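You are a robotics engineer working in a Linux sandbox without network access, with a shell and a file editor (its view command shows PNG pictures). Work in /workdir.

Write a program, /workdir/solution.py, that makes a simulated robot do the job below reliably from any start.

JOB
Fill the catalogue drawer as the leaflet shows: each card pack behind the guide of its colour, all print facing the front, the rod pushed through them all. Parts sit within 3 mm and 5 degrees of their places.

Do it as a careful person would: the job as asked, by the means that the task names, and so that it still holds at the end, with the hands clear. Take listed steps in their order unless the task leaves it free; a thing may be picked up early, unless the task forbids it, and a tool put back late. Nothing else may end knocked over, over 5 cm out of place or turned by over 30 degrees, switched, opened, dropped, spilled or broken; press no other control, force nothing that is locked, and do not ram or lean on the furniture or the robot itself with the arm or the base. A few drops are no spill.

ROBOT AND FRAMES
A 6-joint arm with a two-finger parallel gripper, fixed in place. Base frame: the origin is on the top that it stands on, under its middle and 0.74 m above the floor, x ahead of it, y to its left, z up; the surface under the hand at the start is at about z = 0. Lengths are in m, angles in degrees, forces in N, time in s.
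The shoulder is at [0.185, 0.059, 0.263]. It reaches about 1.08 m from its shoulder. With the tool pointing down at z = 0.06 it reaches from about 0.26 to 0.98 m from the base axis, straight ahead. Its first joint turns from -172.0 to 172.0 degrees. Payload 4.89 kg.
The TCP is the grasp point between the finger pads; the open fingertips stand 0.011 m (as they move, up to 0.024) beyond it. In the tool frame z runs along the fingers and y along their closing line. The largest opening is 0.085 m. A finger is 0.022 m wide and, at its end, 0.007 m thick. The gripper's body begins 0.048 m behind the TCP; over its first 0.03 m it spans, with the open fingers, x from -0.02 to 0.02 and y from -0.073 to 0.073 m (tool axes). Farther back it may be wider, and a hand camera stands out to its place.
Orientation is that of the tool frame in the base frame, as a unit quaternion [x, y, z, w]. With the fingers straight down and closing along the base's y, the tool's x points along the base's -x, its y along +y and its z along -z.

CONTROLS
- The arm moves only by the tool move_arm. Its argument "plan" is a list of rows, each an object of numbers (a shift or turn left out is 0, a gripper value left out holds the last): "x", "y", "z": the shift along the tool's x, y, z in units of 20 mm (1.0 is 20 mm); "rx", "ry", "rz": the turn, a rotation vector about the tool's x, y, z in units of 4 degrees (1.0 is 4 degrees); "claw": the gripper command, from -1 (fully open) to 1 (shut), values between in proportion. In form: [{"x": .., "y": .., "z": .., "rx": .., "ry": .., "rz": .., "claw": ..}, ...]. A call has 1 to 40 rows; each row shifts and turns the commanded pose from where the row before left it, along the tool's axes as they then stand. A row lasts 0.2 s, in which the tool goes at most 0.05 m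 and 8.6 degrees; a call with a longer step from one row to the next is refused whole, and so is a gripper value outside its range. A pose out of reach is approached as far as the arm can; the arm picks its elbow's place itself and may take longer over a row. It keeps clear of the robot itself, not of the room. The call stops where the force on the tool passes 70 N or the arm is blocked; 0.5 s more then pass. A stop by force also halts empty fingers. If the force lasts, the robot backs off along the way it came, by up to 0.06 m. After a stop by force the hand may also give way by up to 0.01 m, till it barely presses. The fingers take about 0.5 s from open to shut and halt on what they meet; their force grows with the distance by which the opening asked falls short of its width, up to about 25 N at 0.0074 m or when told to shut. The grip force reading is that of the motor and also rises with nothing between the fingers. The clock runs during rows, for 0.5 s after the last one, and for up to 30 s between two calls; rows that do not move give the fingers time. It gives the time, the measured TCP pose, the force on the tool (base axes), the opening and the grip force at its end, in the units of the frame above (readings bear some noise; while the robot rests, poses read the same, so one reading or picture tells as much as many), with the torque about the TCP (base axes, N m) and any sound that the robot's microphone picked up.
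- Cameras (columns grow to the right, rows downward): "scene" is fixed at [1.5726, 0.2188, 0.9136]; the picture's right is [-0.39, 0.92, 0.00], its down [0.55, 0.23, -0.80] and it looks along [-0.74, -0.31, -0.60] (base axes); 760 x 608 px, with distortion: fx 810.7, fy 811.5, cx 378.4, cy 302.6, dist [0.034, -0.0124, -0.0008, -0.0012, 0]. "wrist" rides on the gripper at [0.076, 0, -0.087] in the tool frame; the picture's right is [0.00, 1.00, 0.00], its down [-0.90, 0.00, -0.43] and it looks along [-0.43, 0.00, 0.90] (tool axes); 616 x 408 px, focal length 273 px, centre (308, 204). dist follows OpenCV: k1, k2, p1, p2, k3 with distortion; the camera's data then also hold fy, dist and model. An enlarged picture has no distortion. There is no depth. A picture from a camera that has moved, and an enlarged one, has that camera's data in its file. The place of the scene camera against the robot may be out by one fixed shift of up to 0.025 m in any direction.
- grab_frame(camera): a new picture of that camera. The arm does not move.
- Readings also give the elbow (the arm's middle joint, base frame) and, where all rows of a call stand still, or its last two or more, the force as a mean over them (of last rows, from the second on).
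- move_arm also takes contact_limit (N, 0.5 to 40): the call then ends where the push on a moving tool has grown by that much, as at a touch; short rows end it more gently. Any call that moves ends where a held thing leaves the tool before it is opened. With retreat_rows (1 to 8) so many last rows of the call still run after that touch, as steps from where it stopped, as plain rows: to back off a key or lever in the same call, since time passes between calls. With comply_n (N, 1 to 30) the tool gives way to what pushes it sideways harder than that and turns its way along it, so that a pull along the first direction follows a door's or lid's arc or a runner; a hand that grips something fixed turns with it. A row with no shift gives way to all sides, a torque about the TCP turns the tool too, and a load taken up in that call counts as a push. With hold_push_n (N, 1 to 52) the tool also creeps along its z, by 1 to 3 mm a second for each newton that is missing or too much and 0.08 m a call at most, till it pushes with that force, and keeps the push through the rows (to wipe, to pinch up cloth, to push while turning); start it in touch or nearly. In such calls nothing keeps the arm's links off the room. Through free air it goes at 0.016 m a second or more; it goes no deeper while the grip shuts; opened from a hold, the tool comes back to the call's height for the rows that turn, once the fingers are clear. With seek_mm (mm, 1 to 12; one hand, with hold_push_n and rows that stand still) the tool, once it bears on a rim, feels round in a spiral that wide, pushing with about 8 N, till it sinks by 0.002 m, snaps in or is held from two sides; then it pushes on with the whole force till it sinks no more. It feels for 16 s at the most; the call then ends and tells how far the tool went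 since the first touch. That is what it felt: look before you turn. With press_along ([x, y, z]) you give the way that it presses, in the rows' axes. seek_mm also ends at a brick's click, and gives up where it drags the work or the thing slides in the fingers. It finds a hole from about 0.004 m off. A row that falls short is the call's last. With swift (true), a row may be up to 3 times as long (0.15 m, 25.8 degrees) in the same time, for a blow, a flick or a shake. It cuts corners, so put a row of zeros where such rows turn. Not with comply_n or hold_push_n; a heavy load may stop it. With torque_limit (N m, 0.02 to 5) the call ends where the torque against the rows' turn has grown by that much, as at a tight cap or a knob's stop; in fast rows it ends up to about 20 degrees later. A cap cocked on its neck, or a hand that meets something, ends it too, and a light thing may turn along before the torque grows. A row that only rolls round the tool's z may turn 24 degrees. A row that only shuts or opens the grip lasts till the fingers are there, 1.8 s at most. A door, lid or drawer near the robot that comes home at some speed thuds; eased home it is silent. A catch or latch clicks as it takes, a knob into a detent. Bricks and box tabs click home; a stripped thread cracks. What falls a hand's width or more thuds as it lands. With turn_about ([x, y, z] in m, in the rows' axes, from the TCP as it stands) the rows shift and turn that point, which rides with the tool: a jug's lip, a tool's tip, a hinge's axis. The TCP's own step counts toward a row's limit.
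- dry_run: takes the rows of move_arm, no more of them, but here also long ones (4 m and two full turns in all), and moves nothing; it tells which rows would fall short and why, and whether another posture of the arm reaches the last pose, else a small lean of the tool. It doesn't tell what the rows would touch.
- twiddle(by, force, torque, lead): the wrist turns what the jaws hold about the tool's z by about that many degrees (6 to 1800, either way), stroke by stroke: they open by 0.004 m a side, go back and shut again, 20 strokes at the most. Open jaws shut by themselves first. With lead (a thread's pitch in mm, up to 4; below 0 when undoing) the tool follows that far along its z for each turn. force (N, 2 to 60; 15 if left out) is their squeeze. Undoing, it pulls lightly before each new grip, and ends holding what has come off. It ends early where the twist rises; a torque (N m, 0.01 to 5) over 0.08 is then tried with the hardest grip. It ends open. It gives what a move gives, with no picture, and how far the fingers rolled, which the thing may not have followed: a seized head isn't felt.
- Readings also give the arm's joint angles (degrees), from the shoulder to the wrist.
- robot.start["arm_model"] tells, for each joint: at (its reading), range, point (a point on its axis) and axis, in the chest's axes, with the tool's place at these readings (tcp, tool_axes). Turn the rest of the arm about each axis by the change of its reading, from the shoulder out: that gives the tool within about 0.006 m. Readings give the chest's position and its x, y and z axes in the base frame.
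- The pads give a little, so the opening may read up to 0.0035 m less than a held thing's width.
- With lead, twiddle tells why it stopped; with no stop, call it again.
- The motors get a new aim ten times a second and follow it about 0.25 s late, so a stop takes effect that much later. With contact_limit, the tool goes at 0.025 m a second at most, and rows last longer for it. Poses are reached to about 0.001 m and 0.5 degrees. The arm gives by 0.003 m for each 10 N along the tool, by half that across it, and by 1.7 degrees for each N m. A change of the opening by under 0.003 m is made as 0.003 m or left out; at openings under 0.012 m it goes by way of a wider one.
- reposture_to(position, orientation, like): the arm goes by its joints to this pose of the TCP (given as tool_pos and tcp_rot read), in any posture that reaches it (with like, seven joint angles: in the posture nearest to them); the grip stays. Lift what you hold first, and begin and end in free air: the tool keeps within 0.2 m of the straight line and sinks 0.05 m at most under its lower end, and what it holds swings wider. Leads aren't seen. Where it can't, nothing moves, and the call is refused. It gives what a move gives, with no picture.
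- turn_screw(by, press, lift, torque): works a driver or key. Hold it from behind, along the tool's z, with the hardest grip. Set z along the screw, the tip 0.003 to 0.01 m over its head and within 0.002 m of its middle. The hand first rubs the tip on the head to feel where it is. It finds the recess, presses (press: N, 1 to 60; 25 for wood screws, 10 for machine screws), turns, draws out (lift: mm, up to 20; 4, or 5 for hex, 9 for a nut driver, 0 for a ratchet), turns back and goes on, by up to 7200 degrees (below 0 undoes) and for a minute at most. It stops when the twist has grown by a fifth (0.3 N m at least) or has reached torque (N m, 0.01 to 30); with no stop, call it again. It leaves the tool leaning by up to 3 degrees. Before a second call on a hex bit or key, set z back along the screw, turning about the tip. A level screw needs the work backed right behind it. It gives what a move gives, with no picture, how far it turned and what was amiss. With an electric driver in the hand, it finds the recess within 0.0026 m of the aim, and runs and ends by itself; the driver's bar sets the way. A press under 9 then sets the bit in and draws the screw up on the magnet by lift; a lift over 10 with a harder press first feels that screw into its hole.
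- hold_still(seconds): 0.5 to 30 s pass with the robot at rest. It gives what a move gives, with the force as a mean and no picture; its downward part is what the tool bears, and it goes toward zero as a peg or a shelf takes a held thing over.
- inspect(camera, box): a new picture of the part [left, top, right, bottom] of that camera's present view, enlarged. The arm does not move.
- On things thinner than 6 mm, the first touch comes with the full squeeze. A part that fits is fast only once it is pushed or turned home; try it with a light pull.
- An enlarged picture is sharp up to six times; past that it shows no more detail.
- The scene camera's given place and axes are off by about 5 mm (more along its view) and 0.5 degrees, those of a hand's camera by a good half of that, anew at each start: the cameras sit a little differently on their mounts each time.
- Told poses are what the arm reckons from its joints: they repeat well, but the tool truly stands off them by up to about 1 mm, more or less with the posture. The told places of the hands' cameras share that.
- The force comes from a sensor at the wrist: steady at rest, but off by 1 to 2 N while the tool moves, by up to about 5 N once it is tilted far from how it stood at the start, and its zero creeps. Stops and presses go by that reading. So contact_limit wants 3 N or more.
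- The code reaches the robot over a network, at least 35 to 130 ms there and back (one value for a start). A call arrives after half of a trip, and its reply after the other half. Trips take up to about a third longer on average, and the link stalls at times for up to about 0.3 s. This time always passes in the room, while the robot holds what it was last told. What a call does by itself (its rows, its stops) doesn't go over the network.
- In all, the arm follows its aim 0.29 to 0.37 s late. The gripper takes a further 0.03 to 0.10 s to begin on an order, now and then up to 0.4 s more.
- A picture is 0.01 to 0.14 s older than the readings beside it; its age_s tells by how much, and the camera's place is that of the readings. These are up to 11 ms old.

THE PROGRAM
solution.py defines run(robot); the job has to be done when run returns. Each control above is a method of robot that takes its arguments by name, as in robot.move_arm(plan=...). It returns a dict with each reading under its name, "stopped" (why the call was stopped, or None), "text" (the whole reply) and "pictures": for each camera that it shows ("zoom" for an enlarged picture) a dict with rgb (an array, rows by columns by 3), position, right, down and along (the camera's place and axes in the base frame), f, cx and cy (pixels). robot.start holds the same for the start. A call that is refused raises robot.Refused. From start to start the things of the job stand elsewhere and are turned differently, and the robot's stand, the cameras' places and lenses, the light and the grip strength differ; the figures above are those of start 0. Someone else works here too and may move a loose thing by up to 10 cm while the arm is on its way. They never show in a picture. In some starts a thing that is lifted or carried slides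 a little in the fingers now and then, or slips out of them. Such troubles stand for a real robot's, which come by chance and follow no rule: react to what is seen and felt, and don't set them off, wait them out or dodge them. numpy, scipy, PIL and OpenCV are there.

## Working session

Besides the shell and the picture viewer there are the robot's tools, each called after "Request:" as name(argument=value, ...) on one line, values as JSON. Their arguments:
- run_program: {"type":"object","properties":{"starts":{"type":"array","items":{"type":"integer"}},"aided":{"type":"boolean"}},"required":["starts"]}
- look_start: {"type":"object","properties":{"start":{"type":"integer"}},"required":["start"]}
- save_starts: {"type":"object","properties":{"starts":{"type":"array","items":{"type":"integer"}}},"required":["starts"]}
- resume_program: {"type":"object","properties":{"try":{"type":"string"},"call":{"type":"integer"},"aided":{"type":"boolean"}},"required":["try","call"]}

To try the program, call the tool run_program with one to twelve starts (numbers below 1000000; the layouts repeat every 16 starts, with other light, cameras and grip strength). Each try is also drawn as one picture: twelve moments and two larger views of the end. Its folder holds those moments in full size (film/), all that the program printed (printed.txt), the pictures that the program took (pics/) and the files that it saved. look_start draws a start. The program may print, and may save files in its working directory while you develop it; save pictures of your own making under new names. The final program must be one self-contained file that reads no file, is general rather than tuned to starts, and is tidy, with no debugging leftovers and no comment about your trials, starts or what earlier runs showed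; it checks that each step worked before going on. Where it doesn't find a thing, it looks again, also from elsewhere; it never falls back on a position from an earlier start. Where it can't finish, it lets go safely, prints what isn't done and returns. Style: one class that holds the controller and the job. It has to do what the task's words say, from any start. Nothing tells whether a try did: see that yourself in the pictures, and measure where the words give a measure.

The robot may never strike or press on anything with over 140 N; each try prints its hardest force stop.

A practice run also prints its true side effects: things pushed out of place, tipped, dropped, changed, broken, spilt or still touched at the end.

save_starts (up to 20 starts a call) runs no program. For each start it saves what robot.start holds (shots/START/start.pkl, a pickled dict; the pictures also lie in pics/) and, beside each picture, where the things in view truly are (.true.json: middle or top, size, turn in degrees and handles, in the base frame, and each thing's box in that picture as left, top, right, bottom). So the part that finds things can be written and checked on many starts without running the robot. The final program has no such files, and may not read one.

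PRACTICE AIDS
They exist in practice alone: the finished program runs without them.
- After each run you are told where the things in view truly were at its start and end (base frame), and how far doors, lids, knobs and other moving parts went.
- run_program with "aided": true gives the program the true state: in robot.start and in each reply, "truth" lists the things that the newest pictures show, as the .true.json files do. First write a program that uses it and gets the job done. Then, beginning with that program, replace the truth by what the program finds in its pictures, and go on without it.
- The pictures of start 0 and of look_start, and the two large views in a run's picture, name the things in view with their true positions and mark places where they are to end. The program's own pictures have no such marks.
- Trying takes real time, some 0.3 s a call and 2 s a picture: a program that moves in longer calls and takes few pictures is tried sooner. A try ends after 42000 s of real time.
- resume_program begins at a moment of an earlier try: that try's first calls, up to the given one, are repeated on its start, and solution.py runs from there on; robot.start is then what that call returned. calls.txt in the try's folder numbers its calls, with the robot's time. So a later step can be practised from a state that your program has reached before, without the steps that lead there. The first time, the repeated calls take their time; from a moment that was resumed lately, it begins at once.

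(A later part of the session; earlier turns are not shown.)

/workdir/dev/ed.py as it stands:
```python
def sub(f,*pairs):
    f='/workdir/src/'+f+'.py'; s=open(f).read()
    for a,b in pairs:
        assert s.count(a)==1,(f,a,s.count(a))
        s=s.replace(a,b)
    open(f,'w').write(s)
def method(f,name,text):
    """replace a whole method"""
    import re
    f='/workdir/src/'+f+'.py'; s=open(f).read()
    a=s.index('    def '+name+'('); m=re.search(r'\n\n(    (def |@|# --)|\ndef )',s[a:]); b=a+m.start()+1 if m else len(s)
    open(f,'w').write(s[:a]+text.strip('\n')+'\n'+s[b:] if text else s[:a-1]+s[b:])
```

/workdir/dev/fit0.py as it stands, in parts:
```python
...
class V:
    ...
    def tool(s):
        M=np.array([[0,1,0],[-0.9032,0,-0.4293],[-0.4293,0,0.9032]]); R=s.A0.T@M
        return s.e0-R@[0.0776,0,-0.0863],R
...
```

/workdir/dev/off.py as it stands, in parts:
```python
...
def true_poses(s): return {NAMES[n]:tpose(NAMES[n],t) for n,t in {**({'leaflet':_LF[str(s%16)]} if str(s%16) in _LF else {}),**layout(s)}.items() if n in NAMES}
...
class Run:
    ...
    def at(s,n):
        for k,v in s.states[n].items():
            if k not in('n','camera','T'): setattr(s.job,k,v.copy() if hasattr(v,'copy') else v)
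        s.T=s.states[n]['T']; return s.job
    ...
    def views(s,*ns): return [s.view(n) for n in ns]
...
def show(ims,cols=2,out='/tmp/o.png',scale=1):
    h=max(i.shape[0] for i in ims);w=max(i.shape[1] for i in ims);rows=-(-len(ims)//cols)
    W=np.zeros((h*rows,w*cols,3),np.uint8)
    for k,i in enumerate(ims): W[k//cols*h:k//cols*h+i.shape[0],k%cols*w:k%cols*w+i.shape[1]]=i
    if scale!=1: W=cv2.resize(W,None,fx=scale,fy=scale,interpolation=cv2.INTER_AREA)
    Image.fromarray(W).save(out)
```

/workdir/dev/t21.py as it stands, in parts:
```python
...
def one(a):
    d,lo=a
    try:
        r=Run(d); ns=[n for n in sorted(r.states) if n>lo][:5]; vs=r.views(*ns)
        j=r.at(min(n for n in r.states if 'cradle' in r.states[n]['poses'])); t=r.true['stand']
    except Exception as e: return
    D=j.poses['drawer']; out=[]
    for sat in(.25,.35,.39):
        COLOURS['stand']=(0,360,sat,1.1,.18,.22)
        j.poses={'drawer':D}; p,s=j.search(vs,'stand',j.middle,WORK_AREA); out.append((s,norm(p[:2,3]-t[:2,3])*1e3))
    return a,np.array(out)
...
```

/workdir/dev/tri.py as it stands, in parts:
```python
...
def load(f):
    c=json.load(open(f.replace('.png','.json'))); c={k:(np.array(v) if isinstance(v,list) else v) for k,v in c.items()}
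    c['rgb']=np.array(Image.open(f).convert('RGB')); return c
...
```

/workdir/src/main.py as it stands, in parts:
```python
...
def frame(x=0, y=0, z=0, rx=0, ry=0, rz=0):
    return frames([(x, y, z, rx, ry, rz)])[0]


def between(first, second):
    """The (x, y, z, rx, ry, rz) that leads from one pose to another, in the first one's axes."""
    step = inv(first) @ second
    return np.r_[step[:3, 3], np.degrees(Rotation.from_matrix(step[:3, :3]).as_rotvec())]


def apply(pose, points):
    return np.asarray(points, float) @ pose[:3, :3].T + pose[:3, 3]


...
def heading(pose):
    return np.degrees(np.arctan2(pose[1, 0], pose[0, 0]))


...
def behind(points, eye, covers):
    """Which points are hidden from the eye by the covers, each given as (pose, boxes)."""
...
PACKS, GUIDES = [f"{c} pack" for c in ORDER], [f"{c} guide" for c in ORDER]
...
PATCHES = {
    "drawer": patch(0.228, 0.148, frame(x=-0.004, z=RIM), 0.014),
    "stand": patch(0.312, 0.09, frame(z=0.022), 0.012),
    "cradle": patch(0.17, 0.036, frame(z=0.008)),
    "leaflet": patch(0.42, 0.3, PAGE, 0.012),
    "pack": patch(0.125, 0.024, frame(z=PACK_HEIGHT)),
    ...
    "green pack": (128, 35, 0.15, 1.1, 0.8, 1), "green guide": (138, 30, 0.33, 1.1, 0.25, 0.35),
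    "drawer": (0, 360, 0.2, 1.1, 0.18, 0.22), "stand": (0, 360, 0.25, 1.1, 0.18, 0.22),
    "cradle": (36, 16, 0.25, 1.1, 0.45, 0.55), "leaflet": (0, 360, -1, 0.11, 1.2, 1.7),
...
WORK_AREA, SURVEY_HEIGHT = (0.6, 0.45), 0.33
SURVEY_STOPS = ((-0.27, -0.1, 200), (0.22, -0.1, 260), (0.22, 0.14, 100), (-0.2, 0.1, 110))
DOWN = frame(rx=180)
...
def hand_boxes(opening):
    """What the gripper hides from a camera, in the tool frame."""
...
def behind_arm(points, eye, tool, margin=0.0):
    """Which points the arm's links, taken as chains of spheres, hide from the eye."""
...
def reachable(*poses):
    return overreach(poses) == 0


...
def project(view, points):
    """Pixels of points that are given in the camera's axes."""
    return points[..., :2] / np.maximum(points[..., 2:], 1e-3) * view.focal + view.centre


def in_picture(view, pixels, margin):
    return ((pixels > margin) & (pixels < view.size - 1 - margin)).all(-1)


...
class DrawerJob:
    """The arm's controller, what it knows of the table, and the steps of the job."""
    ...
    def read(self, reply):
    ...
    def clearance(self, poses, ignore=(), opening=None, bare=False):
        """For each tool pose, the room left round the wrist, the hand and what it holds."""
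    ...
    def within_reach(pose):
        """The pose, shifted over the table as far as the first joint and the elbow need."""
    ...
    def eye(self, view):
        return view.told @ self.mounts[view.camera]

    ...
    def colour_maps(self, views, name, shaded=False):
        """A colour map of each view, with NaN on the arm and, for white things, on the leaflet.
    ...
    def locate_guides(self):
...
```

```bash
cd /workdir/dev; python3 - <<'E'
from ed import *
sub('a',('"stand": (0, 360, 0.25, 1.1, 0.18, 0.22)','"stand": (0, 360, 0.34, 1.1, 0.18, 0.22)'))
E
sed -i 's/for sat in(.25,.35,.39)/for sat in(.32,.33,.34)/' t21.py; OMP_NUM_THREADS=1 OPENBLAS_NUM_THREADS=1 python3 t21.py; cat > t23.py <<'E'
from off import *
import re
for d in ['090_start502','090_start500','090_start503','090_start505','090_start507','090_start513']:
    L=open('/workdir/runs/'+d+'/log.txt').read(); m=[x for x in re.findall(r'measure stand pics \[(\d+), (\d+)\] match (\S+)',L) if float(x[2])>.6][0]
    r=Run(d); vs=r.views(int(m[0]),int(m[1])); t=r.true['stand']; out=[]
    for x in(-.06,-.045,-.03,.03,.045,.06):
        j=r.at(int(m[1])); j.poses['stand']=t@frame(x,.005,rz=2); j.look_from_sides=lambda *a:vs
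        try: j.locate_guides(); out.append((round(norm(between(t,j.poses['stand'])[:2])*1e3),sum(g in j.poses for g in GUIDES)))
        except RuntimeError: out.append('lost')
    print(d,out)
E
python3 t23.py
```

```text
68
score [0.63 0.65 0.67 0.68] err [ 13.  13.  17.  24.  28.  45. 375. 643.] 8.0
score [0.61 0.67 0.68 0.71] err [ 12.  12.  15.  16.  18.  20.  46. 374.] 8.0
score [0.66 0.66 0.67 0.67] err [ 13.  14.  15.  16.  27.  45.  51. 136.] 7.0
('090_start502', 0) [ 0.68 45.39  0.72 46.19  0.67 50.83]
('090_start512', 25) [  0.67 642.59   0.68   8.16   0.66 135.53]
('090_start502', 25) [  0.63 374.57   0.61 374.03   0.67  44.8 ]
090_start502 ['lost', (1, 6), (1, 6), (1, 6), (1, 6), 'lost']
090_start500 ['lost', (1, 6), (1, 6), (1, 6), (1, 6), 'lost']
090_start503 ['lost', (1, 6), (1, 6), (1, 6), (1, 6), 'lost']
090_start505 ['lost', (1, 6), (1, 6), (0, 6), (1, 6), 'lost']
090_start507 ['lost', 'lost', (1, 6), (1, 6), (1, 6), 'lost']
090_start513 ['lost', 'lost', (1, 6), (1, 6), (0, 6), 'lost']
```

```bash
cd /workdir/dev; cat > t19.py <<'E'
from off import *
ims=[]
for d,lo,hi in(('090_start512',25,37),('090_start502',25,37)):
    r=Run(d); ns=[n for n in r.states if lo<=n<=hi]; vs=r.views(*ns); j=r.at(ns[-1]); print(j.middle,[(v.tool[:2,3],round(heading(v.tool))) for v in vs])
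    ms=j.colour_maps(vs,'stand')
    for k in (0,3,4):
        im=(vs[k].raw*(.45+.55*np.nan_to_num(ms[k],nan=0)[...,None])).astype(np.uint8); im[np.isnan(ms[k])]=(60,0,60)
        for p in project(vs[k],apply(inv(j.eye(vs[k]))@r.true['stand'],PATCHES['stand'].inside)): cv2.circle(im,tuple(int(x) for x in p),2,(0,255,255),-1)
        ims.append(cv2.resize(im,(616,408)))
show(ims,3,scale=.7)
E
python3 t19.py
```

```text
[ 0.65 -0.15] [(array([ 0.4 , -0.24]), -160), (array([ 0.88, -0.25]), -100), (array([ 0.87, -0.02]), 99), (array([ 0.46, -0.04]), 110), (array([ 0.46, -0.04]), 110)]
[ 0.61 -0.21] [(array([ 0.36, -0.3 ]), -160), (array([ 0.85, -0.31]), -100), (array([ 0.83, -0.08]), 100), (array([ 0.43, -0.1 ]), 110), (array([ 0.43, -0.1 ]), 110)]
```

View /tmp/o.png

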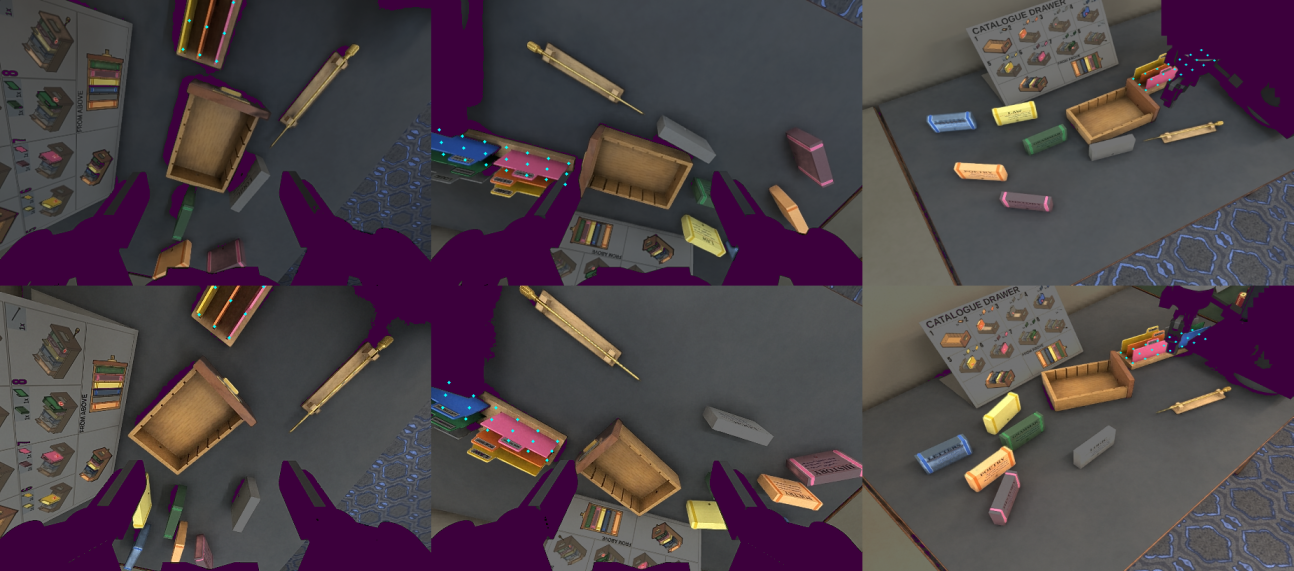

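```bash
cd /workdir/dev; cat > t24.py <<'E'
from off import *
from types import SimpleNamespace as NS
J=[]
for f in sorted(glob.glob('/workdir/shots/*/start.pkl')):
    s=int(f.split('/')[-2]); j=DrawerJob(NS(start=pickle.load(open(f,'rb'))))
    for l in j.lenses.values(): l.rgb=l.image=None
    J.append((s,j,true_poses(s)))
D=np.array([T['stand'][:2,3]-j.middle for s,j,T in J]); print(len(J),np.percentile(D,[0,5,50,95,100],axis=0).T)
probe=[(x,y,.022) for x in np.linspace(-.17,.17,9) for y in(-.057,0,.057)]
def cover(j,T,stop):
    pose=j.within_reach(frame(*j.middle+stop[:2],SURVEY_HEIGHT,rz=stop[2])@DOWN); cam=pose@j.camera_in_tool; P=apply(T['stand'],probe); l=j.lenses['wrist']
    return (in_picture(l,project(l,apply(inv(cam),P)),3)&~behind(P,cam[:3,3],[(pose,hand_boxes(.085))])&~behind_arm(P,cam[:3,3],pose,.03)).mean(),reachable(pose),j.clearance(pose[None])[0]
for stop in [*SURVEY_STOPS[::3],*itertools.product((-.3,-.35,-.4),(.02,-.04),(70,90,110))]:
    c=np.array([cover(j,T,stop) for s,j,T in J]); print(stop,np.percentile(c[:,0],[0,5,50]),'reach',c[:,1].mean().round(2),'gap',c[:,2].min().round(3))
E
python3 t24.py
```

```text
136 [[-0.47 -0.44 -0.37 -0.3  -0.22]
 [-0.18 -0.17 -0.07  0.03  0.06]]
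(-0.27, -0.1, 200) [0.33 0.44 0.7 ] reach 1.0 gap 0.024
(-0.2, 0.1, 110) [0.7  0.81 1.  ] reach 1.0 gap 0.07
(-0.3, 0.02, 70) [0.7  0.85 1.  ] reach 1.0 gap 0.016
(-0.3, 0.02, 90) [0.7  0.85 1.  ] reach 1.0 gap 0.016
(-0.3, 0.02, 110) [0.89 0.93 1.  ] reach 1.0 gap 0.016
(-0.3, -0.04, 70) [0.81 0.92 1.  ] reach 1.0 gap 0.008
(-0.3, -0.04, 90) [0.81 0.93 1.  ] reach 1.0 gap 0.008
(-0.3, -0.04, 110) [0.7  0.85 1.  ] reach 1.0 gap 0.008
(-0.35, 0.02, 70) [0.85 0.93 1.  ] reach 1.0 gap 0.005
(-0.35, 0.02, 90) [0.78 0.88 1.  ] reach 1.0 gap 0.005
(-0.35, 0.02, 110) [0.81 0.93 1.  ] reach 1.0 gap 0.005
(-0.35, -0.04, 70) [0.74 0.89 1.  ] reach 1.0 gap 0.003
(-0.35, -0.04, 90) [0.81 0.96 1.  ] reach 1.0 gap 0.003
(-0.35, -0.04, 110) [0.78 0.92 1.  ] reach 1.0 gap 0.003
(-0.4, 0.02, 70) [0.7  0.93 1.  ] reach 1.0 gap 0.004
(-0.4, 0.02, 90) [0.67 0.92 1.  ] reach 1.0 gap 0.004
(-0.4, 0.02, 110) [0.81 0.93 1.  ] reach 1.0 gap 0.004
(-0.4, -0.04, 70) [0.67 0.85 1.  ] reach 1.0 gap 0.004
(-0.4, -0.04, 90) [0.81 0.96 1.  ] reach 1.0 gap 0.004
(-0.4, -0.04, 110) [0.85 0.93 1.  ] reach 1.0 gap 0.004
```

```bash
cd /workdir; ls; ls dev src; grep -n "0\.34\|SURVEY_STOPS" src/[a-e].py; cat dev/mk.sh; diff -r src src_v90 | head -50
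```

```text
__pycache__
dev
pics
runs
shots
solution.py
src
src_v28
src_v38
src_v41
src_v52
src_v54
src_v68
src_v72
src_v75
src_v84
src_v87
src_v90
start0
dev:
b.sh
base0.py
chk.py
chk2.py
d2.py
debug.py
drops.py
e85.py
e86.py
e87.py
e88.py
e89.py
ed.py
fall.py
fall.sh
fallen.pkl
fit0.py
gs.py
knobs.py
leaf.py
leaflets.json
lg.sh
mk.sh
mont.py
mover.py
off.py
offs.py
r1.py
r2.py
r3.py
r4.py
r5.py
r6.py
r7.py
res.py
rodfall.py
rodl.sh
rods.pkl
rodtilt.py
slides.py
solution_v70.py
solution_v84.py
solution_v87.py
solution_v90.py
t.py
t10.py
t11.py
t12.py
t13.py
t14.py
t15.py
t16.py
t17.py
t18.py
t19.py
t20.py
t21.py
t22.py
t23.py
t24.py
t3.py
t4.py
t5.py
t6.py
t7.py
t8.py
t9.py
tr.sh
tri.py
truth.py
turns.py
when.py
x1.py
x10.py
x11.py
x12.py
x13.py
x14.py
x15.py
x16.py
x17.py
x18.py
x19.py
x2.py
x20.py
x21.py
x22.py
x23.py
x3.py
x4.py
x5.py
x6.py
x7.py
x8.py
x9.py

src:
a.py
b.py
c.py
d.py
e.py
main.py
src/a.py:250:    "drawer": (0, 360, 0.2, 1.1, 0.18, 0.22), "stand": (0, 360, 0.34, 1.1, 0.18, 0.22),
src/a.py:259:SURVEY_STOPS = ((-0.27, -0.1, 200), (0.22, -0.1, 260), (0.22, 0.14, 100), (-0.2, 0.1, 110))
src/b.py:92:        for x, y, turn in SURVEY_STOPS:
#!/bin/sh
# mk.sh [experiment file]: dev build of solution.py
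cd /workdir; cat src/[a-z].py > src/main.py; cat src/main.py dev/debug.py $1 > solution.py; python3 -m py_compile solution.py
diff -r src/a.py src_v90/a.py
250c250
<     "drawer": (0, 360, 0.2, 1.1, 0.18, 0.22), "stand": (0, 360, 0.34, 1.1, 0.18, 0.22),
---
>     "drawer": (0, 360, 0.2, 1.1, 0.18, 0.22), "stand": (0, 360, 0.25, 1.1, 0.18, 0.22),
diff -r src/main.py src_v90/main.py
250c250
<     "drawer": (0, 360, 0.2, 1.1, 0.18, 0.22), "stand": (0, 360, 0.34, 1.1, 0.18, 0.22),
---
>     "drawer": (0, 360, 0.2, 1.1, 0.18, 0.22), "stand": (0, 360, 0.25, 1.1, 0.18, 0.22),
```

```bash
cd /workdir; cat src/a.py
```

```text
"""Fill the catalogue drawer as its leaflet shows and push the rod through.

Things are found by their colour and outline, then measured by fitting the edges of a model to
enlarged pictures. Poses are 4x4 matrices in the base frame; lengths are in m, angles in degrees.
A thing's frame has x along its length and z up. Print faces -y; the drawer's front and the
rod's knob are at +x.
"""
import itertools
from types import SimpleNamespace

import cv2
import numpy as np
from numpy.linalg import inv, norm
from scipy.ndimage import distance_transform_edt
from scipy.optimize import linear_sum_assignment
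from scipy.spatial.transform import Rotation

# ---------------------------------------------------------------------------------- geometry


def frames(steps):
    """Poses from rows of (x, y, z, rx, ry, rz): a shift and a rotation vector."""
    steps = np.asarray(steps, float)
    poses = np.tile(np.eye(4), (len(steps), 1, 1))
    poses[:, :3, :3] = Rotation.from_rotvec(np.radians(steps[:, 3:])).as_matrix()
    poses[:, :3, 3] = steps[:, :3]
    return poses


def frame(x=0, y=0, z=0, rx=0, ry=0, rz=0):
    return frames([(x, y, z, rx, ry, rz)])[0]


def between(first, second):
    """The (x, y, z, rx, ry, rz) that leads from one pose to another, in the first one's axes."""
    step = inv(first) @ second
    return np.r_[step[:3, 3], np.degrees(Rotation.from_matrix(step[:3, :3]).as_rotvec())]


def apply(pose, points):
    return np.asarray(points, float) @ pose[:3, :3].T + pose[:3, 3]


def apply_all(poses, points):
    return np.asarray(points, float) @ poses[:, :3, :3].transpose(0, 2, 1) + poses[:, None, :3, 3]


def raised(pose, height):
    return frame(z=height) @ pose


def heading(pose):
    return np.degrees(np.arctan2(pose[1, 0], pose[0, 0]))


def level(pose):
    """The pose of a thing that stands on the table, without the errors in height and tilt."""
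    return frame(*pose[:2, 3], rz=heading(pose))


def unrolled(pose):
    """The pose of a round thing, rolled about its length so that y is level."""
    return frame(*pose[:3, 3], rz=heading(pose)) @ frame(ry=-np.degrees(np.arcsin(pose[2, 0])))


def unit(vectors):
    return vectors / np.maximum(norm(vectors, axis=-1, keepdims=True), 1e-12)


def boxes_mm(*extents):
    """Boxes as (lower corner, upper corner), from (x0, x1, y0, y1, z0, z1) in mm."""
    return np.sort(np.array(extents, float).reshape(-1, 3, 2)).transpose(0, 2, 1) / 1000


def corners(box):
    return np.array(list(itertools.product(*box.T)))


def box_distance(points, boxes):
    """Signed distance from each point to the nearest box."""
    out = np.maximum(boxes[:, 0] - points[..., None, :], points[..., None, :] - boxes[:, 1])
    return (norm(np.maximum(out, 0), axis=-1) + np.minimum(out.max(-1), 0)).min(-1)


def behind(points, eye, covers):
    """Which points are hidden from the eye by the covers, each given as (pose, boxes)."""
    hidden = np.zeros(len(points), bool)
    for pose, boxes in covers:
        local = apply(inv(pose), points)[:, None]
        ray = apply(inv(pose), eye) - local
        ray = np.where(abs(ray) < 1e-9, 1e-9, ray)
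        first, second = (boxes[:, 0] + 2e-5 - local) / ray, (boxes[:, 1] - 2e-5 - local) / ray
        enter, leave = np.minimum(first, second).max(2), np.maximum(first, second).min(2)
        hidden |= ((leave > enter) & (leave > 1e-4) & (enter < 1)).any(1)
    return hidden


# ------------------------------------------------------------------------------------ shapes


def solid(boxes, spacing):
    """A union of boxes, with short pieces of its creases as (x, y, z, radius) at both ends."""
    starts, axes = [], []
    for (low, high), axis, i, j in itertools.product(boxes, range(3), (0, 1), (0, 1)):
        count = max(1, round((high - low)[axis] / spacing))
        for share in (np.arange(count) + 0.5) / count:
            starts.append(low + (high - low) * np.roll([share, i, j], axis))
            axes.append(axis)
    starts, axes, eye = np.array(starts), np.array(axes), np.eye(3)
    filled = sum(box_distance(starts + 5e-5 * (i * eye[axes - 1] + j * eye[axes - 2]), boxes) < 0
                 for i in (-1, 1) for j in (-1, 1))
    crease = filled % 2 == 1
    starts = np.c_[starts, np.zeros(len(starts))][crease]
    return SimpleNamespace(boxes=boxes, starts=starts, ends=starts + 1e-3 * np.eye(4)[axes[crease]],
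                           bounds=np.array([boxes[:, 0].min(0), boxes[:, 1].max(0)]))


def turned(boxes, sections, rims):
    """A round shape, from sections (x0, r0, x1, r1, pieces) and rims (x, r) in mm."""
    starts, ends = [], []
    for (x, radius), angle in itertools.product(rims, range(0, 360, 20)):
        starts.append(frame(rx=angle) @ [x, radius, 0, 0] / 1000)
        ends.append(frame(rx=angle) @ [x, radius, 1, 0] / 1000)
    for (x0, r0, x1, r1, count), side in itertools.product(sections, (-1, 1)):
        first, last = np.array([[x0, 0, 0, side * r0], [x1, 0, 0, side * r1]]) / 1000
        for share in (np.arange(count) + 0.5) / count:
            starts.append(first + share * (last - first))
            ends.append(starts[-1] + 1e-3 * unit(last - first))
    return SimpleNamespace(boxes=boxes, starts=np.array(starts), ends=np.array(ends),
                           bounds=np.array([boxes[:, 0].min(0), boxes[:, 1].max(0)]))


def patch(length, width, place, gap=0.009):
    """Points on a flat rectangle and on a ring round it, to be matched with a colour."""
    along = np.linspace(-1, 1, 7) * max(0.45 * length, length / 2 - gap)
    across = np.linspace(-1, 1, 3 + int(width / 0.1)) * max(0.35 * width, width / 2 - gap)
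    ring = [(x, side * (width / 2 + gap), 0) for x in along for side in (-1, 1)]
    ring += [(side * (length / 2 + gap), y, 0) for y in across for side in (-1, 1)]
    return SimpleNamespace(inside=apply(place, [(x, y, 0) for x in along for y in across]),
                           ring=apply(place, ring), middle=place[:3, 3],
                           cell=np.clip(width / 5, 0.004, 0.025))


# The leaflet's steps fill the drawer from its back to its front in this order.
ORDER = ("orange", "white", "blue", "yellow", "pink", "green")
TAB = dict(orange=0.0425, white=0.0, blue=-0.0425, yellow=0.0425, pink=0.0, green=-0.0425)
PITCH = 0.033
GROOVES = -0.0765 + PITCH * np.arange(6)
FLOOR, RIM, FRONT_TOP, FRONT_FACE, HOLE_HEIGHT = 0.0065, 0.0523, 0.088, 0.1102, 0.0185
ROD_REST, ROD_PLAY = 0.0173, 0.003
PACK_HEIGHT, BOARD_HEIGHT, TAB_HEIGHT = 0.075, 0.076, 0.096
ROD_TIP, ROD_COLLAR, ROD_KNOB, KNOB_WIDTH = -0.126, 0.1002, 0.124, 0.016
ROD_READY, ROD_STARTED, ROD_HOME = -0.015, 0.028, ROD_COLLAR - ROD_TIP
ROD_IN_CRADLE = np.array([frame(x=-0.02, z=0.0225), frame(x=0.02, z=0.0225, rz=180)])
SLOTS = [frame(x, y, 0.005) for x in (-0.08, 0.08) for y in (-0.03, 0, 0.03)]
# The drawer swings about its back; by this much at most, so that it stays near its place.
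PIVOT, MOST_TURN = frame(x=-0.12), 17
PAGE = frame(z=0.135, rx=60)

SEATS = {"rod": frame(x=FRONT_FACE - ROD_COLLAR, z=ROD_REST)}
SEATS.update({f"{c} pack": frame(x - PITCH / 2, 0, FLOOR, rz=90) for c, x in zip(ORDER, GROOVES)})
SEATS.update({f"{c} guide": frame(x, 0, FLOOR, rz=90) for c, x in zip(ORDER, GROOVES)})


def drawer_boxes():
    breaks = np.r_[-108, (1000 * GROOVES[:, None] + [-2.1, 2.1]).ravel(), 94.4].reshape(-1, 2)
    ribs = [(x0, x1, 64 * side, 68 * side, 6, 52.3) for x0, x1 in breaks for side in (-1, 1)]
    return boxes_mm((-118, -108, -73, 73, 0, 52.3), (94.4, 110.2, -77, 77, 0, 88),
                    (-108, 94.4, -68, 68, 0, 6), (-108, 94.4, 68, 73, 0, 52.3),
                    (-108, 94.4, -73, -68, 0, 52.3), (110.2, 118, -20, 20, 40, 48), *ribs)


SHAPES = {
    "drawer": solid(drawer_boxes(), 0.005),
    "stand": solid(boxes_mm((-156, 156, -45, 45, 0, 22)), 0.005),
    "cradle": solid(boxes_mm((-85, 85, -18, 18, 0, 8),
                             *[(64 * i, 76 * i, 3 * j, 12 * j, 8, 26)
                               for i in (-1, 1) for j in (-1, 1)]), 0.004),
    "rod": turned(boxes_mm((-118, 118, -1.7, 1.7, -1.7, 1.7), (100, 110, -3.5, 3.5, -3.5, 3.5),
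                           (109, 126, -5.5, 5.5, -5.5, 5.5)),
                  [(-126, 0.4, -118.5, 2.5, 6), (-118, 2.5, 99, 2.5, 55), (101, 5, 107, 5, 3),
                   (111, 8, 123, 8, 5)], [(100, 5), (109.7, 8), (125.7, 7)]),
}
SHAPES.update({f"{c} pack": solid(boxes_mm((-62.5, 62.5, -12, 12, 0, 75)), 0.003) for c in ORDER})
SHAPES.update({f"{c} guide": solid(boxes_mm((-67, 67, -1.5, 1.5, 0, 76),
                                            (1e3 * x - 21, 1e3 * x + 21, -1.5, 1.5, 76, 96)), 0.003)
               for c, x in TAB.items()})
LEAFLET_BOXES = boxes_mm((-210, 210, -152, 152, -100, 0))
# The table's frame lies under the leaflet, which stands with its back to the wall.
TABLE_EDGE, OVERHANG = -0.71, 0.025
WALL_BOXES = boxes_mm((-1500, 1500, 100, 900, -100, 1500))
OFF_TABLE = np.r_[WALL_BOXES, boxes_mm((-1500, 1500, -1500, 1000 * TABLE_EDGE, -100, 1500))]
SHAPES["table"] = solid(boxes_mm((-900, 900, 1000 * TABLE_EDGE, 900, -30, 0)), 0.01)
PACKS, GUIDES = [f"{c} pack" for c in ORDER], [f"{c} guide" for c in ORDER]
PARTS = [name for step in zip(PACKS, GUIDES) for name in step]
THICKNESS = {"rod": 0.005, **dict.fromkeys(PACKS, 0.024), **dict.fromkeys(GUIDES, 0.003)}
CARRY_HEIGHT = 0.12
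ABOUT = frame(rz=180)

# How far a pose may be off, as (x, y, z, rx, ry, rz) in the thing's own axes.
ON_TABLE = np.array([0.005, 0.005, 0.0003, 0.1, 0.1, 3])
IN_SLOT = np.array([0.002, 0.0015, 0.0005, 1, 0.3, 0.7])
IN_FINGERS = np.array([0.003, 0.0005, 0.003, 0.5, 3, 0.5])
IN_SEAT = np.array([0.001, 0.0015, 0.002, 1, 1, 1])
IN_HOLE = np.array([0.004, 0.001, 0.0005, 0, 0.3, 0.7])
FALLEN = np.array([0.005, 0.005, 0.007, 6, 3, 3])
ALONG_WALL = np.array([0, 0.008, 0, 0, 0, 1.5])
# The drawer's grooves repeat, so a fit may catch one groove off: it is begun at several places.
DRAWER_SHIFTS = np.array([frame(x=-k * PITCH / 2) for k in (0, 1, 2, -1)])
GOOD_MATCH = 0.6
FAINT = 0.13

PATCHES = {
    "drawer": patch(0.228, 0.148, frame(x=-0.004, z=RIM), 0.014),
    "stand": patch(0.312, 0.09, frame(z=0.022), 0.012),
    "cradle": patch(0.17, 0.036, frame(z=0.008)),
    "leaflet": patch(0.42, 0.3, PAGE, 0.012),
    "pack": patch(0.125, 0.024, frame(z=PACK_HEIGHT)),
}


def half_turns(name, pose):
    """The four poses in which a part's body fills the same room."""
    middle = frame(*SHAPES[name].boxes[0].mean(0))
    return pose @ middle @ frames(np.c_[np.zeros((4, 3)), 180 * np.eye(4, 3, -1)]) @ inv(middle)


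def hems(name):
    """Points a little inside and a little outside the outlines of a part."""
    if name == "rod":
        axis = frames([(x, 0, 0, 20000 * x, 0, 0) for x in np.linspace(ROD_TIP, ROD_KNOB, 50)])
        return axis[:, :3, 3], axis[:, :3, 3] + 0.016 * axis[:, :3, 1]
    shape = SHAPES[name]
    low, high = shape.bounds + [[-0.013], [0.013]]
    points = np.random.default_rng(0).uniform(low, high, (330, 3))
    points[:, 1] = 0.8 * shape.bounds[1, 1] * np.sign(points[:, 1])
    distance = box_distance(points, shape.boxes * [1, 100, 1])
    return points[(-0.016 < distance) & (distance < -0.003)], points[abs(distance - 0.0085) < 0.004]


# Colours, with the table taken as grey of brightness 1: hue, hue tolerance, least and most
# saturation, and the brightnesses that are too dark and bright enough.
COLOURS = {
    "orange pack": (27, 12, 0.35, 1.1, 1.3, 1.6), "orange guide": (17, 8, 0.62, 1.1, 0.35, 0.45),
    "white pack": (0, 360, -1, 0.14, 1.15, 1.9), "white guide": (0, 360, -1, 0.16, 1.1, 1.4),
    "blue pack": (216, 20, 0.19, 1.1, 0.8, 1), "blue guide": (220, 20, 0.45, 1.1, 0.35, 0.45),
    "yellow pack": (53, 11, 0.3, 1.1, 1, 1.2), "yellow guide": (47, 9, 0.6, 1.1, 0.45, 0.55),
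    "pink pack": (335, 29, 0.1, 1.1, 1.2, 1.6), "pink guide": (340, 18, 0.42, 1.1, 0.45, 0.55),
    "green pack": (128, 35, 0.15, 1.1, 0.8, 1), "green guide": (138, 30, 0.33, 1.1, 0.25, 0.35),
    "drawer": (0, 360, 0.2, 1.1, 0.18, 0.22), "stand": (0, 360, 0.34, 1.1, 0.18, 0.22),
    "cradle": (36, 16, 0.25, 1.1, 0.45, 0.55), "leaflet": (0, 360, -1, 0.11, 1.2, 1.7),
    "rod": (48, 9, 0.26, 0.7, 0.6, 0.8),
}

# ------------------------------------------------------------------------------------- robot

FINGERTIP, FINGER_ROOM = 0.0238, 0.009
WORK_AREA, SURVEY_HEIGHT = (0.6, 0.45), 0.33
SURVEY_STOPS = ((-0.27, -0.1, 200), (0.22, -0.1, 260), (0.22, 0.14, 100), (-0.2, 0.1, 110))
DOWN = frame(rx=180)
SHOULDER = np.array([0.06, 0, 0.263])
UPPER_ARM, UPPER_ARM_SIDE, FOREARM = 0.425, 0.138, 0.392
WRIST_SIDE, WRIST_AHEAD, WRIST_TO_TCP = 0.1333, 0.0997, 0.242
LINK_RADII = np.array([0.07, 0.058, 0.064, 0.045, 0.055, 0.055])
ROBOT_BOXES = boxes_mm((-150, 155, -215, 150, 55, 100), (-130, 140, -110, 110, 0, 200),
                       (-120, -60, -198, -138, 100, 900))
# The elbow has to keep this far from the post on the robot's stand.
POST, POST_ROOM = np.array([-0.09, -0.168]), 0.125
# Spheres (x, y, z, radius) round the gripper's body, its camera and the last link.
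HAND_SPHERES = np.array([(0, 0, -80, 35), (0, 42, -62, 22), (0, -42, -62, 22), (-35, 0, -72, 26),
                         (78, 0, -98, 24), (0, 0, -125, 45), (0, 0, -180, 45),
                         (0, 0, -242, 52)]) / 1000
# Spheres along a finger, as (distance from its tip, radius).
FINGER_SPHERES = np.array([(3.6, 3.6), (14.8, 7), (31.8, 7), (51.8, 13), (70, 16)]) / 1000


def fingertip(opening):
    """How far the fingertips stand beyond the TCP; they swing on links."""
    return np.sqrt(0.05715 ** 2 - (opening / 2 - 0.0062) ** 2) - 0.0331


def hand_boxes(opening):
    """What the gripper hides from a camera, in the tool frame."""
    half, tip = 500 * opening, 1000 * fingertip(opening)
    fingers = [box for side in (-1, 1) for box in (
        (-12.5, 12.5, side * (half + 0.1), side * (half + 16), tip - 50, tip + 1),
        (-21, 21, side * min(half - 2, 22), side * (half + 50), -75, tip - 40))]
    return boxes_mm((-40, 30, -42, 42, -300, -68), (-55, -20, -25, 25, -110, -48), *fingers)


def pinch(x, z, tilt=0, turn=0):
    """The tool's pose, in a thing's frame, with the fingertips on both its faces at (x, z)."""
    return frame(x, 0, z, ry=tilt) @ frame(rz=turn) @ DOWN @ frame(z=-FINGERTIP)


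def spare_grasps(name):
    """Ways to hold a fallen pack or guide, by its faces or by its long edges, each with a cost."""
    shape, options = SHAPES[name], []
    (_, face, height), half = shape.boxes[0, 1], np.ptp(shape.bounds, axis=0) / 2
    for x, turn in itertools.product(np.linspace(-0.056, 0.056, 17), (0, 180)):
        for side, tilt in itertools.product(range(4), (-30, -15, 0, 15, 30)):
            edge = frame(z=half[2], ry=90 * side) @ frame(z=half[0 if side % 2 else 2])
            if box_distance(apply(edge, [(x - 0.01, 0, -0.005), (x + 0.01, 0, -0.005)]),
                            shape.boxes).max() < 0:
                options.append((0.5 + 4 * abs(x), edge @ pinch(x, -0.013, tilt, turn)))
        if box_distance(np.array([x, 0, height + 0.016]), shape.boxes) > 0.014:
< truncated lines 307-582 >
...n found + [(pose, SHAPES[name].boxes[:6]) for name, pose in self.poses.items()
                        if name != self.held and name not in ignore]

    def room(self, points, ignore=()):
        """Distance from each point to the nearest known thing."""
        return np.min([box_distance(apply(inv(pose), points), boxes)
                       for pose, boxes in self.obstacles(ignore)], axis=0)

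    def clearance(self, poses, ignore=(), opening=None, bare=False):
        """For each tool pose, the room left round the wrist, the hand and what it holds."""
        opening = self.opening if opening is None else opening
        fingers = [(x, side * (opening / 2 + r), fingertip(opening) - back, r)
                   for side in (-1, 1) for x in (-0.007, 0.007) for back, r in FINGER_SPHERES]
        spheres = np.r_[HAND_SPHERES, fingers]
        if self.held and not bare:
            outline = SHAPES[self.held].starts
            outline = outline[::len(outline) // 45]
            spheres = np.r_[spheres, np.c_[apply(self.in_hand, outline[:, :3]), abs(outline[:, 3])]]
        centres = np.concatenate([apply_all(poses, spheres[:, :3]), posture(poses).spheres], axis=1)
        return (self.room(centres, ignore) - np.r_[spheres[:, 3], [0.05] * 5]).min(1)

    def route(self, goal):
        """A short path to the goal that keeps clear of what is known."""
        def through(detours):
            stops = [self.aim] + [frame(*shift) @ line[int(share * (len(line) - 1))]
                                  for share, shift in zip((0.15, 0.5, 0.85), detours)] + [goal]
            return list(zip(stops, stops[1:]))

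        def rate(legs):
            poses = np.concatenate([sweep(a, b, 0.015) for a, b in legs])
            gaps, excess = self.clearance(poses), overreach(poses[len(poses) // 10:])
            length = norm(np.diff(poses[:, :3, 3], axis=0), axis=1).sum()
            cost = length + excess + 0.3 * (np.maximum(1 - gaps / 0.02, 0) ** 3).sum()
            return (cost + 1, -1) if excess else (cost, gaps.min())

        line = sweep(self.aim, goal, 0.01)
        stops = [upright(end) for end in (self.aim, goal) if end[2, 2] > -0.5]
        ways = [[(self.aim, goal)]] + [[(self.aim, stop), (stop, goal)] for stop in stops]
        (cost, gap), best = min(((rate(way), way) for way in ways), key=lambda rated: rated[0])
        detours = np.zeros((3, 3))
        wanted = min(0.018, self.clearance(np.array([self.aim, goal])).min() - 0.002)
        for trial in range(400):
            if gap >= wanted and trial % 80 == 0:
                break
            shake = self.random.normal(size=(3, 3)) + self.random.normal(size=3)
            other = detours + shake * self.random.choice([0.008, 0.02, 0.05])
            other[:, 2] = abs(other[:, 2])
            rating = rate(through(other))
            if rating[0] < cost:
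                (cost, gap), best, detours = rating, through(other), other
        if gap < min(wanted, 0.001):
            raise RuntimeError("there is no clear way for the arm")
        pace = self.pace * (0.78 if self.held else 1)
        return np.concatenate([sweep(a, b, pace) for a, b in best])

    def travel(self, goal, exactly=True):
        """Go to the goal; once the arm has met something unforeseen, it goes slowly for good."""
        arrived = self.follow(self.route(goal))
        if self.stopped:
            self.pace = 0.01
            raise RuntimeError("the arm was stopped on its way")
        if exactly and not arrived:
            raise RuntimeError("the arm fell short of its goal")

    def rise(self, height, pace=0.02):
        """Go straight up till the TCP is at that height, drawing in where the reach ends."""
        goal = raised(self.aim, max(height - self.aim[2, 3], 0))
        return self.move(self.within_reach(goal), pace)

    @staticmethod
    def within_reach(pose):
        """The pose, shifted over the table as far as the first joint and the elbow need."""
        x, y, _ = 0.004 * unit((pose[:3, 3] - SHOULDER) * [1, 1, 0])
        for _ in range(100):
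            joints = posture(pose[None])
            if not 18 < joints.elbow[0] < 157:
                pose = frame(*np.sign(joints.elbow - 90) * [x, y]) @ pose
            elif joints.first[0] < -105.5:
                pose = frame(-y, x) @ pose
            else:
                break
        return pose

    # --------------------------------------------------------------------------- perception

    def as_view(self, camera, picture):
        told = np.eye(4)
        axes = np.array([picture["right"], picture["down"], picture["along"]]).T
        told[:3, :3] = Rotation.from_matrix(axes).as_matrix()
        told[:3, 3] = picture["position"]
        rgb = cv2.GaussianBlur(np.asarray(picture["rgb"], np.float32), (0, 0), 0.7)
        return SimpleNamespace(camera=camera, told=told, focal=picture["f"], rgb=rgb,
                               centre=np.array([picture["cx"], picture["cy"]]) - 0.5,
                               size=np.array(rgb.shape[1::-1]), image=16 * np.sqrt(rgb + 10),
                               tool=self.tool, hand=hand_boxes(self.opening))

    def eye(self, view):
        return view.told @ self.mounts[view.camera]

    def wide_view(self):
        return self.as_view("wrist", self.robot.grab_frame(camera="wrist")["pictures"]["wrist"])

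    def close_view(self, camera, points, margin=0.015):
        """An enlarged picture that takes in the points."""
        lens = self.lenses[camera]
        told = lens.told if camera == "scene" else self.tool @ self.camera_in_tool
        local = apply(inv(told @ self.mounts[camera]), points)
        pixels = np.clip(project(lens, local), 0, lens.size)
        extent = np.ptp(pixels, axis=0) + 2 * margin * lens.focal / abs(local[:, 2].mean())
        half = lens.size / 2 * np.clip((extent / lens.size).max(), 1 / 6, 0.98)
        middle = np.clip((pixels.min(0) + pixels.max(0)) / 2, half, lens.size - half)
        box = [int(round(v)) for v in (*middle - half, *middle + half)]
        return self.as_view(camera, self.robot.inspect(camera=camera, box=box)["pictures"]["zoom"])

    def outline(self, name):
        return apply(self.poses[name], corners(SHAPES[name].bounds))

    def with_riders(self, name, pose):
        """The poses of a thing and, if it is the drawer, of the parts that sit in it."""
        riders = self.seated if name == "drawer" else ()
        return {name: pose, **{part: pose @ SEATS[part] for part in riders}}

    def hidden(self, view, points, poses):
        """Which points the robot or the known things cover, with some things at other poses."""
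        middle, eye = points.sum(0) / max(len(points), 1), self.eye(view)[:3, 3]
        covers = [(view.tool, view.hand), (np.eye(4), ROBOT_BOXES)]
        covers += [(pose, SHAPES[name].boxes) for name, pose in {**self.poses, **poses}.items()
                   if name in poses or norm(pose[:2, 3] - middle[:2]) < 0.35]
        return behind(points, eye, covers) | behind_arm(points, eye, view.tool)

    def visible_edges(self, view, name, pose):
        """Both ends of the pieces of a thing's edges that the view shows, in the thing's frame."""
        shape, to_camera = SHAPES[name], inv(self.eye(view)) @ pose
        aside = unit(np.cross([1, 0, 0], inv(to_camera)[:3, 3]))
        starts, ends = (p[:, :3] + p[:, 3:] * aside for p in (shape.starts, shape.ends))
        local = apply(to_camera, starts)
        slant = norm(np.cross(unit(local), unit(apply(to_camera, ends) - local)), axis=1)
        shown = in_picture(view, project(view, local), 4) & (slant > 0.35)
        if name in GUIDES:
            # On a thin board, inner edges are easily taken for its outline: leave them out.
            shown &= box_distance(apply(inv(to_camera), 1.002 * local), shape.boxes) > 0
        shown[shown] = ~self.hidden(view, apply(pose, starts[shown]), self.with_riders(name, pose))
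        return starts[shown], ends[shown]

    def scan(self, views, edges, pose, span):
        return [scan_edges(view, inv(self.eye(view)) @ pose, starts, ends, span)
                for view, (starts, ends) in zip(views, edges) if len(starts)]

    def hunt(self, scans, free, total):
        """Of many random changes, in units of free, the one that brings most edges near edges."""
        changes = self.random.normal(size=(3000, 12)) * np.linspace(0, 2, 3000)[:, None] ** 0.5
        gaps = [distance_transform_edt(scan.clarity < 0.6, sampling=(1e4, 0.5)) for scan in scans]
        typical = np.mean([norm(scan.slopes * free, axis=1).mean() / scan.scale for scan in scans])
        for tolerance in np.geomspace(0.0008 + 0.25 * typical, 0.0005, 7):
            score = -0.003 * ((total + changes) ** 2).sum(1)
            for scan, gap, share in zip(scans, gaps, importance(scans, free)):
                merit = np.exp(-0.5 * (gap / scan.scale / tolerance) ** 2)
                merit -= 0.5 * merit.mean(1, keepdims=True)
                step = np.rint(2 * (changes @ (scan.slopes * free).T - scan.steps[0])).astype(int)
                score += merit[scan.pieces, np.clip(step, 0, len(scan.steps) - 1)] @ share
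            best = changes[np.argsort(-score)[:50]]
            leaps = np.where(self.random.random((1500, 12)) < 0.1, 2, 0.7 * tolerance / typical)
            changes = np.repeat(best, 30, axis=0) + self.random.normal(size=(1500, 12)) * leaps
        return best[0]

    def measure(self, views, name, guess, spread, play=np.zeros(6), hunts=3):
        """Fit a thing's edges to the views; give its pose and the share of its edges that show.

        spread tells how far each of the pose's six numbers may be off. With play, which tells
        the same of the camera on its mount, that is fitted too.
        """
        free, total = np.r_[spread, play], np.zeros(12)
        free[3] *= name != "rod"
        camera, pose, match = views[0].camera, guess, 0.0
        for span in [None] * hunts + [0.0015] + [0.001] * 4:
            if span != 0.001:
                edges = [self.visible_edges(view, name, pose) for view in views]
            scans = self.scan(views, edges, pose, span or 0.01 + 3.5 * free[[0, 1, 2, 6]].max())
            if not scans:
                return guess, 0.0
            if span is None:
                step = self.hunt(scans, free, total)
            else:
                step, match = settle(scans, free, total)
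            total += step
            pose = pose @ frame(*(free * step)[:6])
            self.mounts[camera] = self.mounts[camera] @ frame(*(free * step)[6:])
        return pose, match

    def covered(self, view, covers, arm_too=False):
        """For each pixel, whether one of the covers stands in front of the table (0 to 1)."""
        pixels = (np.moveaxis(np.mgrid[:60, :80][::-1], 0, -1) + 0.5) / [80, 60] * view.size
        eye, slants = self.eye(view), (pixels.reshape(-1, 2) - view.centre) / view.focal
        rays = slants @ eye[:3, :2].T + eye[:3, 2]
        points = eye[:3, 3] - rays * eye[2, 3] / np.minimum(rays[:, 2:], -0.2)
        hidden = behind(points, eye[:3, 3], covers)
        if arm_too:
            hidden |= behind_arm(points, eye[:3, 3], view.tool, 0.03)
        return cv2.resize(hidden.reshape(60, 80).astype(float), view.size)

    def colour_maps(self, views, name, shaded=False):
        """A colour map of each view, with NaN on the arm and, for white things, on the leaflet.

        White in the shade is as grey as the table: it counts only where that can't show.
        """
        known = [(pose, SHAPES[key].boxes) for key, pose in self.poses.items()]
        page = [(self.leaflet @ PAGE, 1.08 * LEAFLET_BOXES)] if "white" in name else []
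        maps = []
        for view in views:
            shade = 0.8 * self.covered(view, known) if shaded else 0
            values = colour_map(view, self.grey[view.camera], name, shade)
            maps.append(np.where(self.covered(view, page, arm_too=True) > 0, np.nan, values))
        return maps

    def colours_at(self, views, maps, points):
        """The colour maps' values at the points: one layer for each view, NaN where unseen."""
        layers = []
        for view, values in zip(views, maps):
            pixels = project(view, apply(inv(self.eye(view)), points))
            column, row = np.moveaxis(np.clip(pixels + 0.5, 0, view.size - 1).astype(int), -1, 0)
            layers.append(np.where(in_picture(view, pixels, 0), values[row, column], np.nan))
        return np.array(layers)

    def coloured(self, views, maps, points):
        layers = self.colours_at(views, maps, points)
        return np.nansum(layers, axis=0) / (np.isfinite(layers).sum(0) + 0.05)

    def search(self, views, name, middle, extent):
        """Where on the table a face of the thing's colour is, with other colours round it."""
        def vacant(points):
            return np.all([box_distance(apply(inv(pose), points), boxes) > 0.005
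                           for pose, boxes in others], axis=0)

        def rate(places):
            poses = frames(places) @ frame(*-face.middle[:2])
            ring = np.fmin.reduce(self.colours_at(views, maps, apply_all(poses, face.ring)))
            inside = self.coloured(views, maps, apply_all(poses, face.inside)).mean(1)
            inside *= vacant(places[:, :3] + face.middle * [0, 0, 1])
            outward = (poses[:, :2, 1] * unit(places[:, :2] - self.middle)).sum(1)
            turned_away = (name == "leaflet") & ((outward < 0.7) | ((places[:, 5] + 15) % 90 > 30))
            return inside - np.nan_to_num(ring, nan=0.5).mean(1) - turned_away

        face, maps = PATCHES[name.split()[-1]], self.colour_maps(views, name)
        others = [(pose, SHAPES[key].bounds[None] * [1, 1, 4])
                  for key, pose in self.poses.items() if key != name]
        if self.leaflet is not None and name != "leaflet":
            others += [(self.leaflet @ PAGE, LEAFLET_BOXES), (self.table, OFF_TABLE)]
        axes = [np.arange(c - e, c + e, face.cell) for c, e in zip(middle, extent)]
        cells = np.array(list(itertools.product(*axes, face.middle[2:])))
        merit = self.coloured(views, maps, cells) * vacant(cells)
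        cells = cells[np.argsort(-merit)[:np.clip((merit > 0.45).sum(), 1, 1500)]]
        places = np.array([(x, y, 0, 0, 0, yaw) for x, y, _ in cells for yaw in range(0, 360, 10)])
        scores = np.concatenate([rate(part) for part in np.array_split(places, 12)])
        for size in np.outer([1, 0.7, 0.45, 0.3], [face.cell, face.cell, 0, 0, 0, 5]):
            best = scores.reshape(-1, 36).argmax(1) + np.arange(0, len(scores), 36)
            best = best[np.argsort(-scores[best])[:50]]
            steps = self.random.normal(size=(len(best), 36, 6)) * size
            steps[:, 0] = 0
            places = (places[best, None] + steps).reshape(-1, 6)
            scores = rate(places)
        return frame(*places[scores.argmax()]) @ frame(*-face.middle[:2]), scores.max()
```

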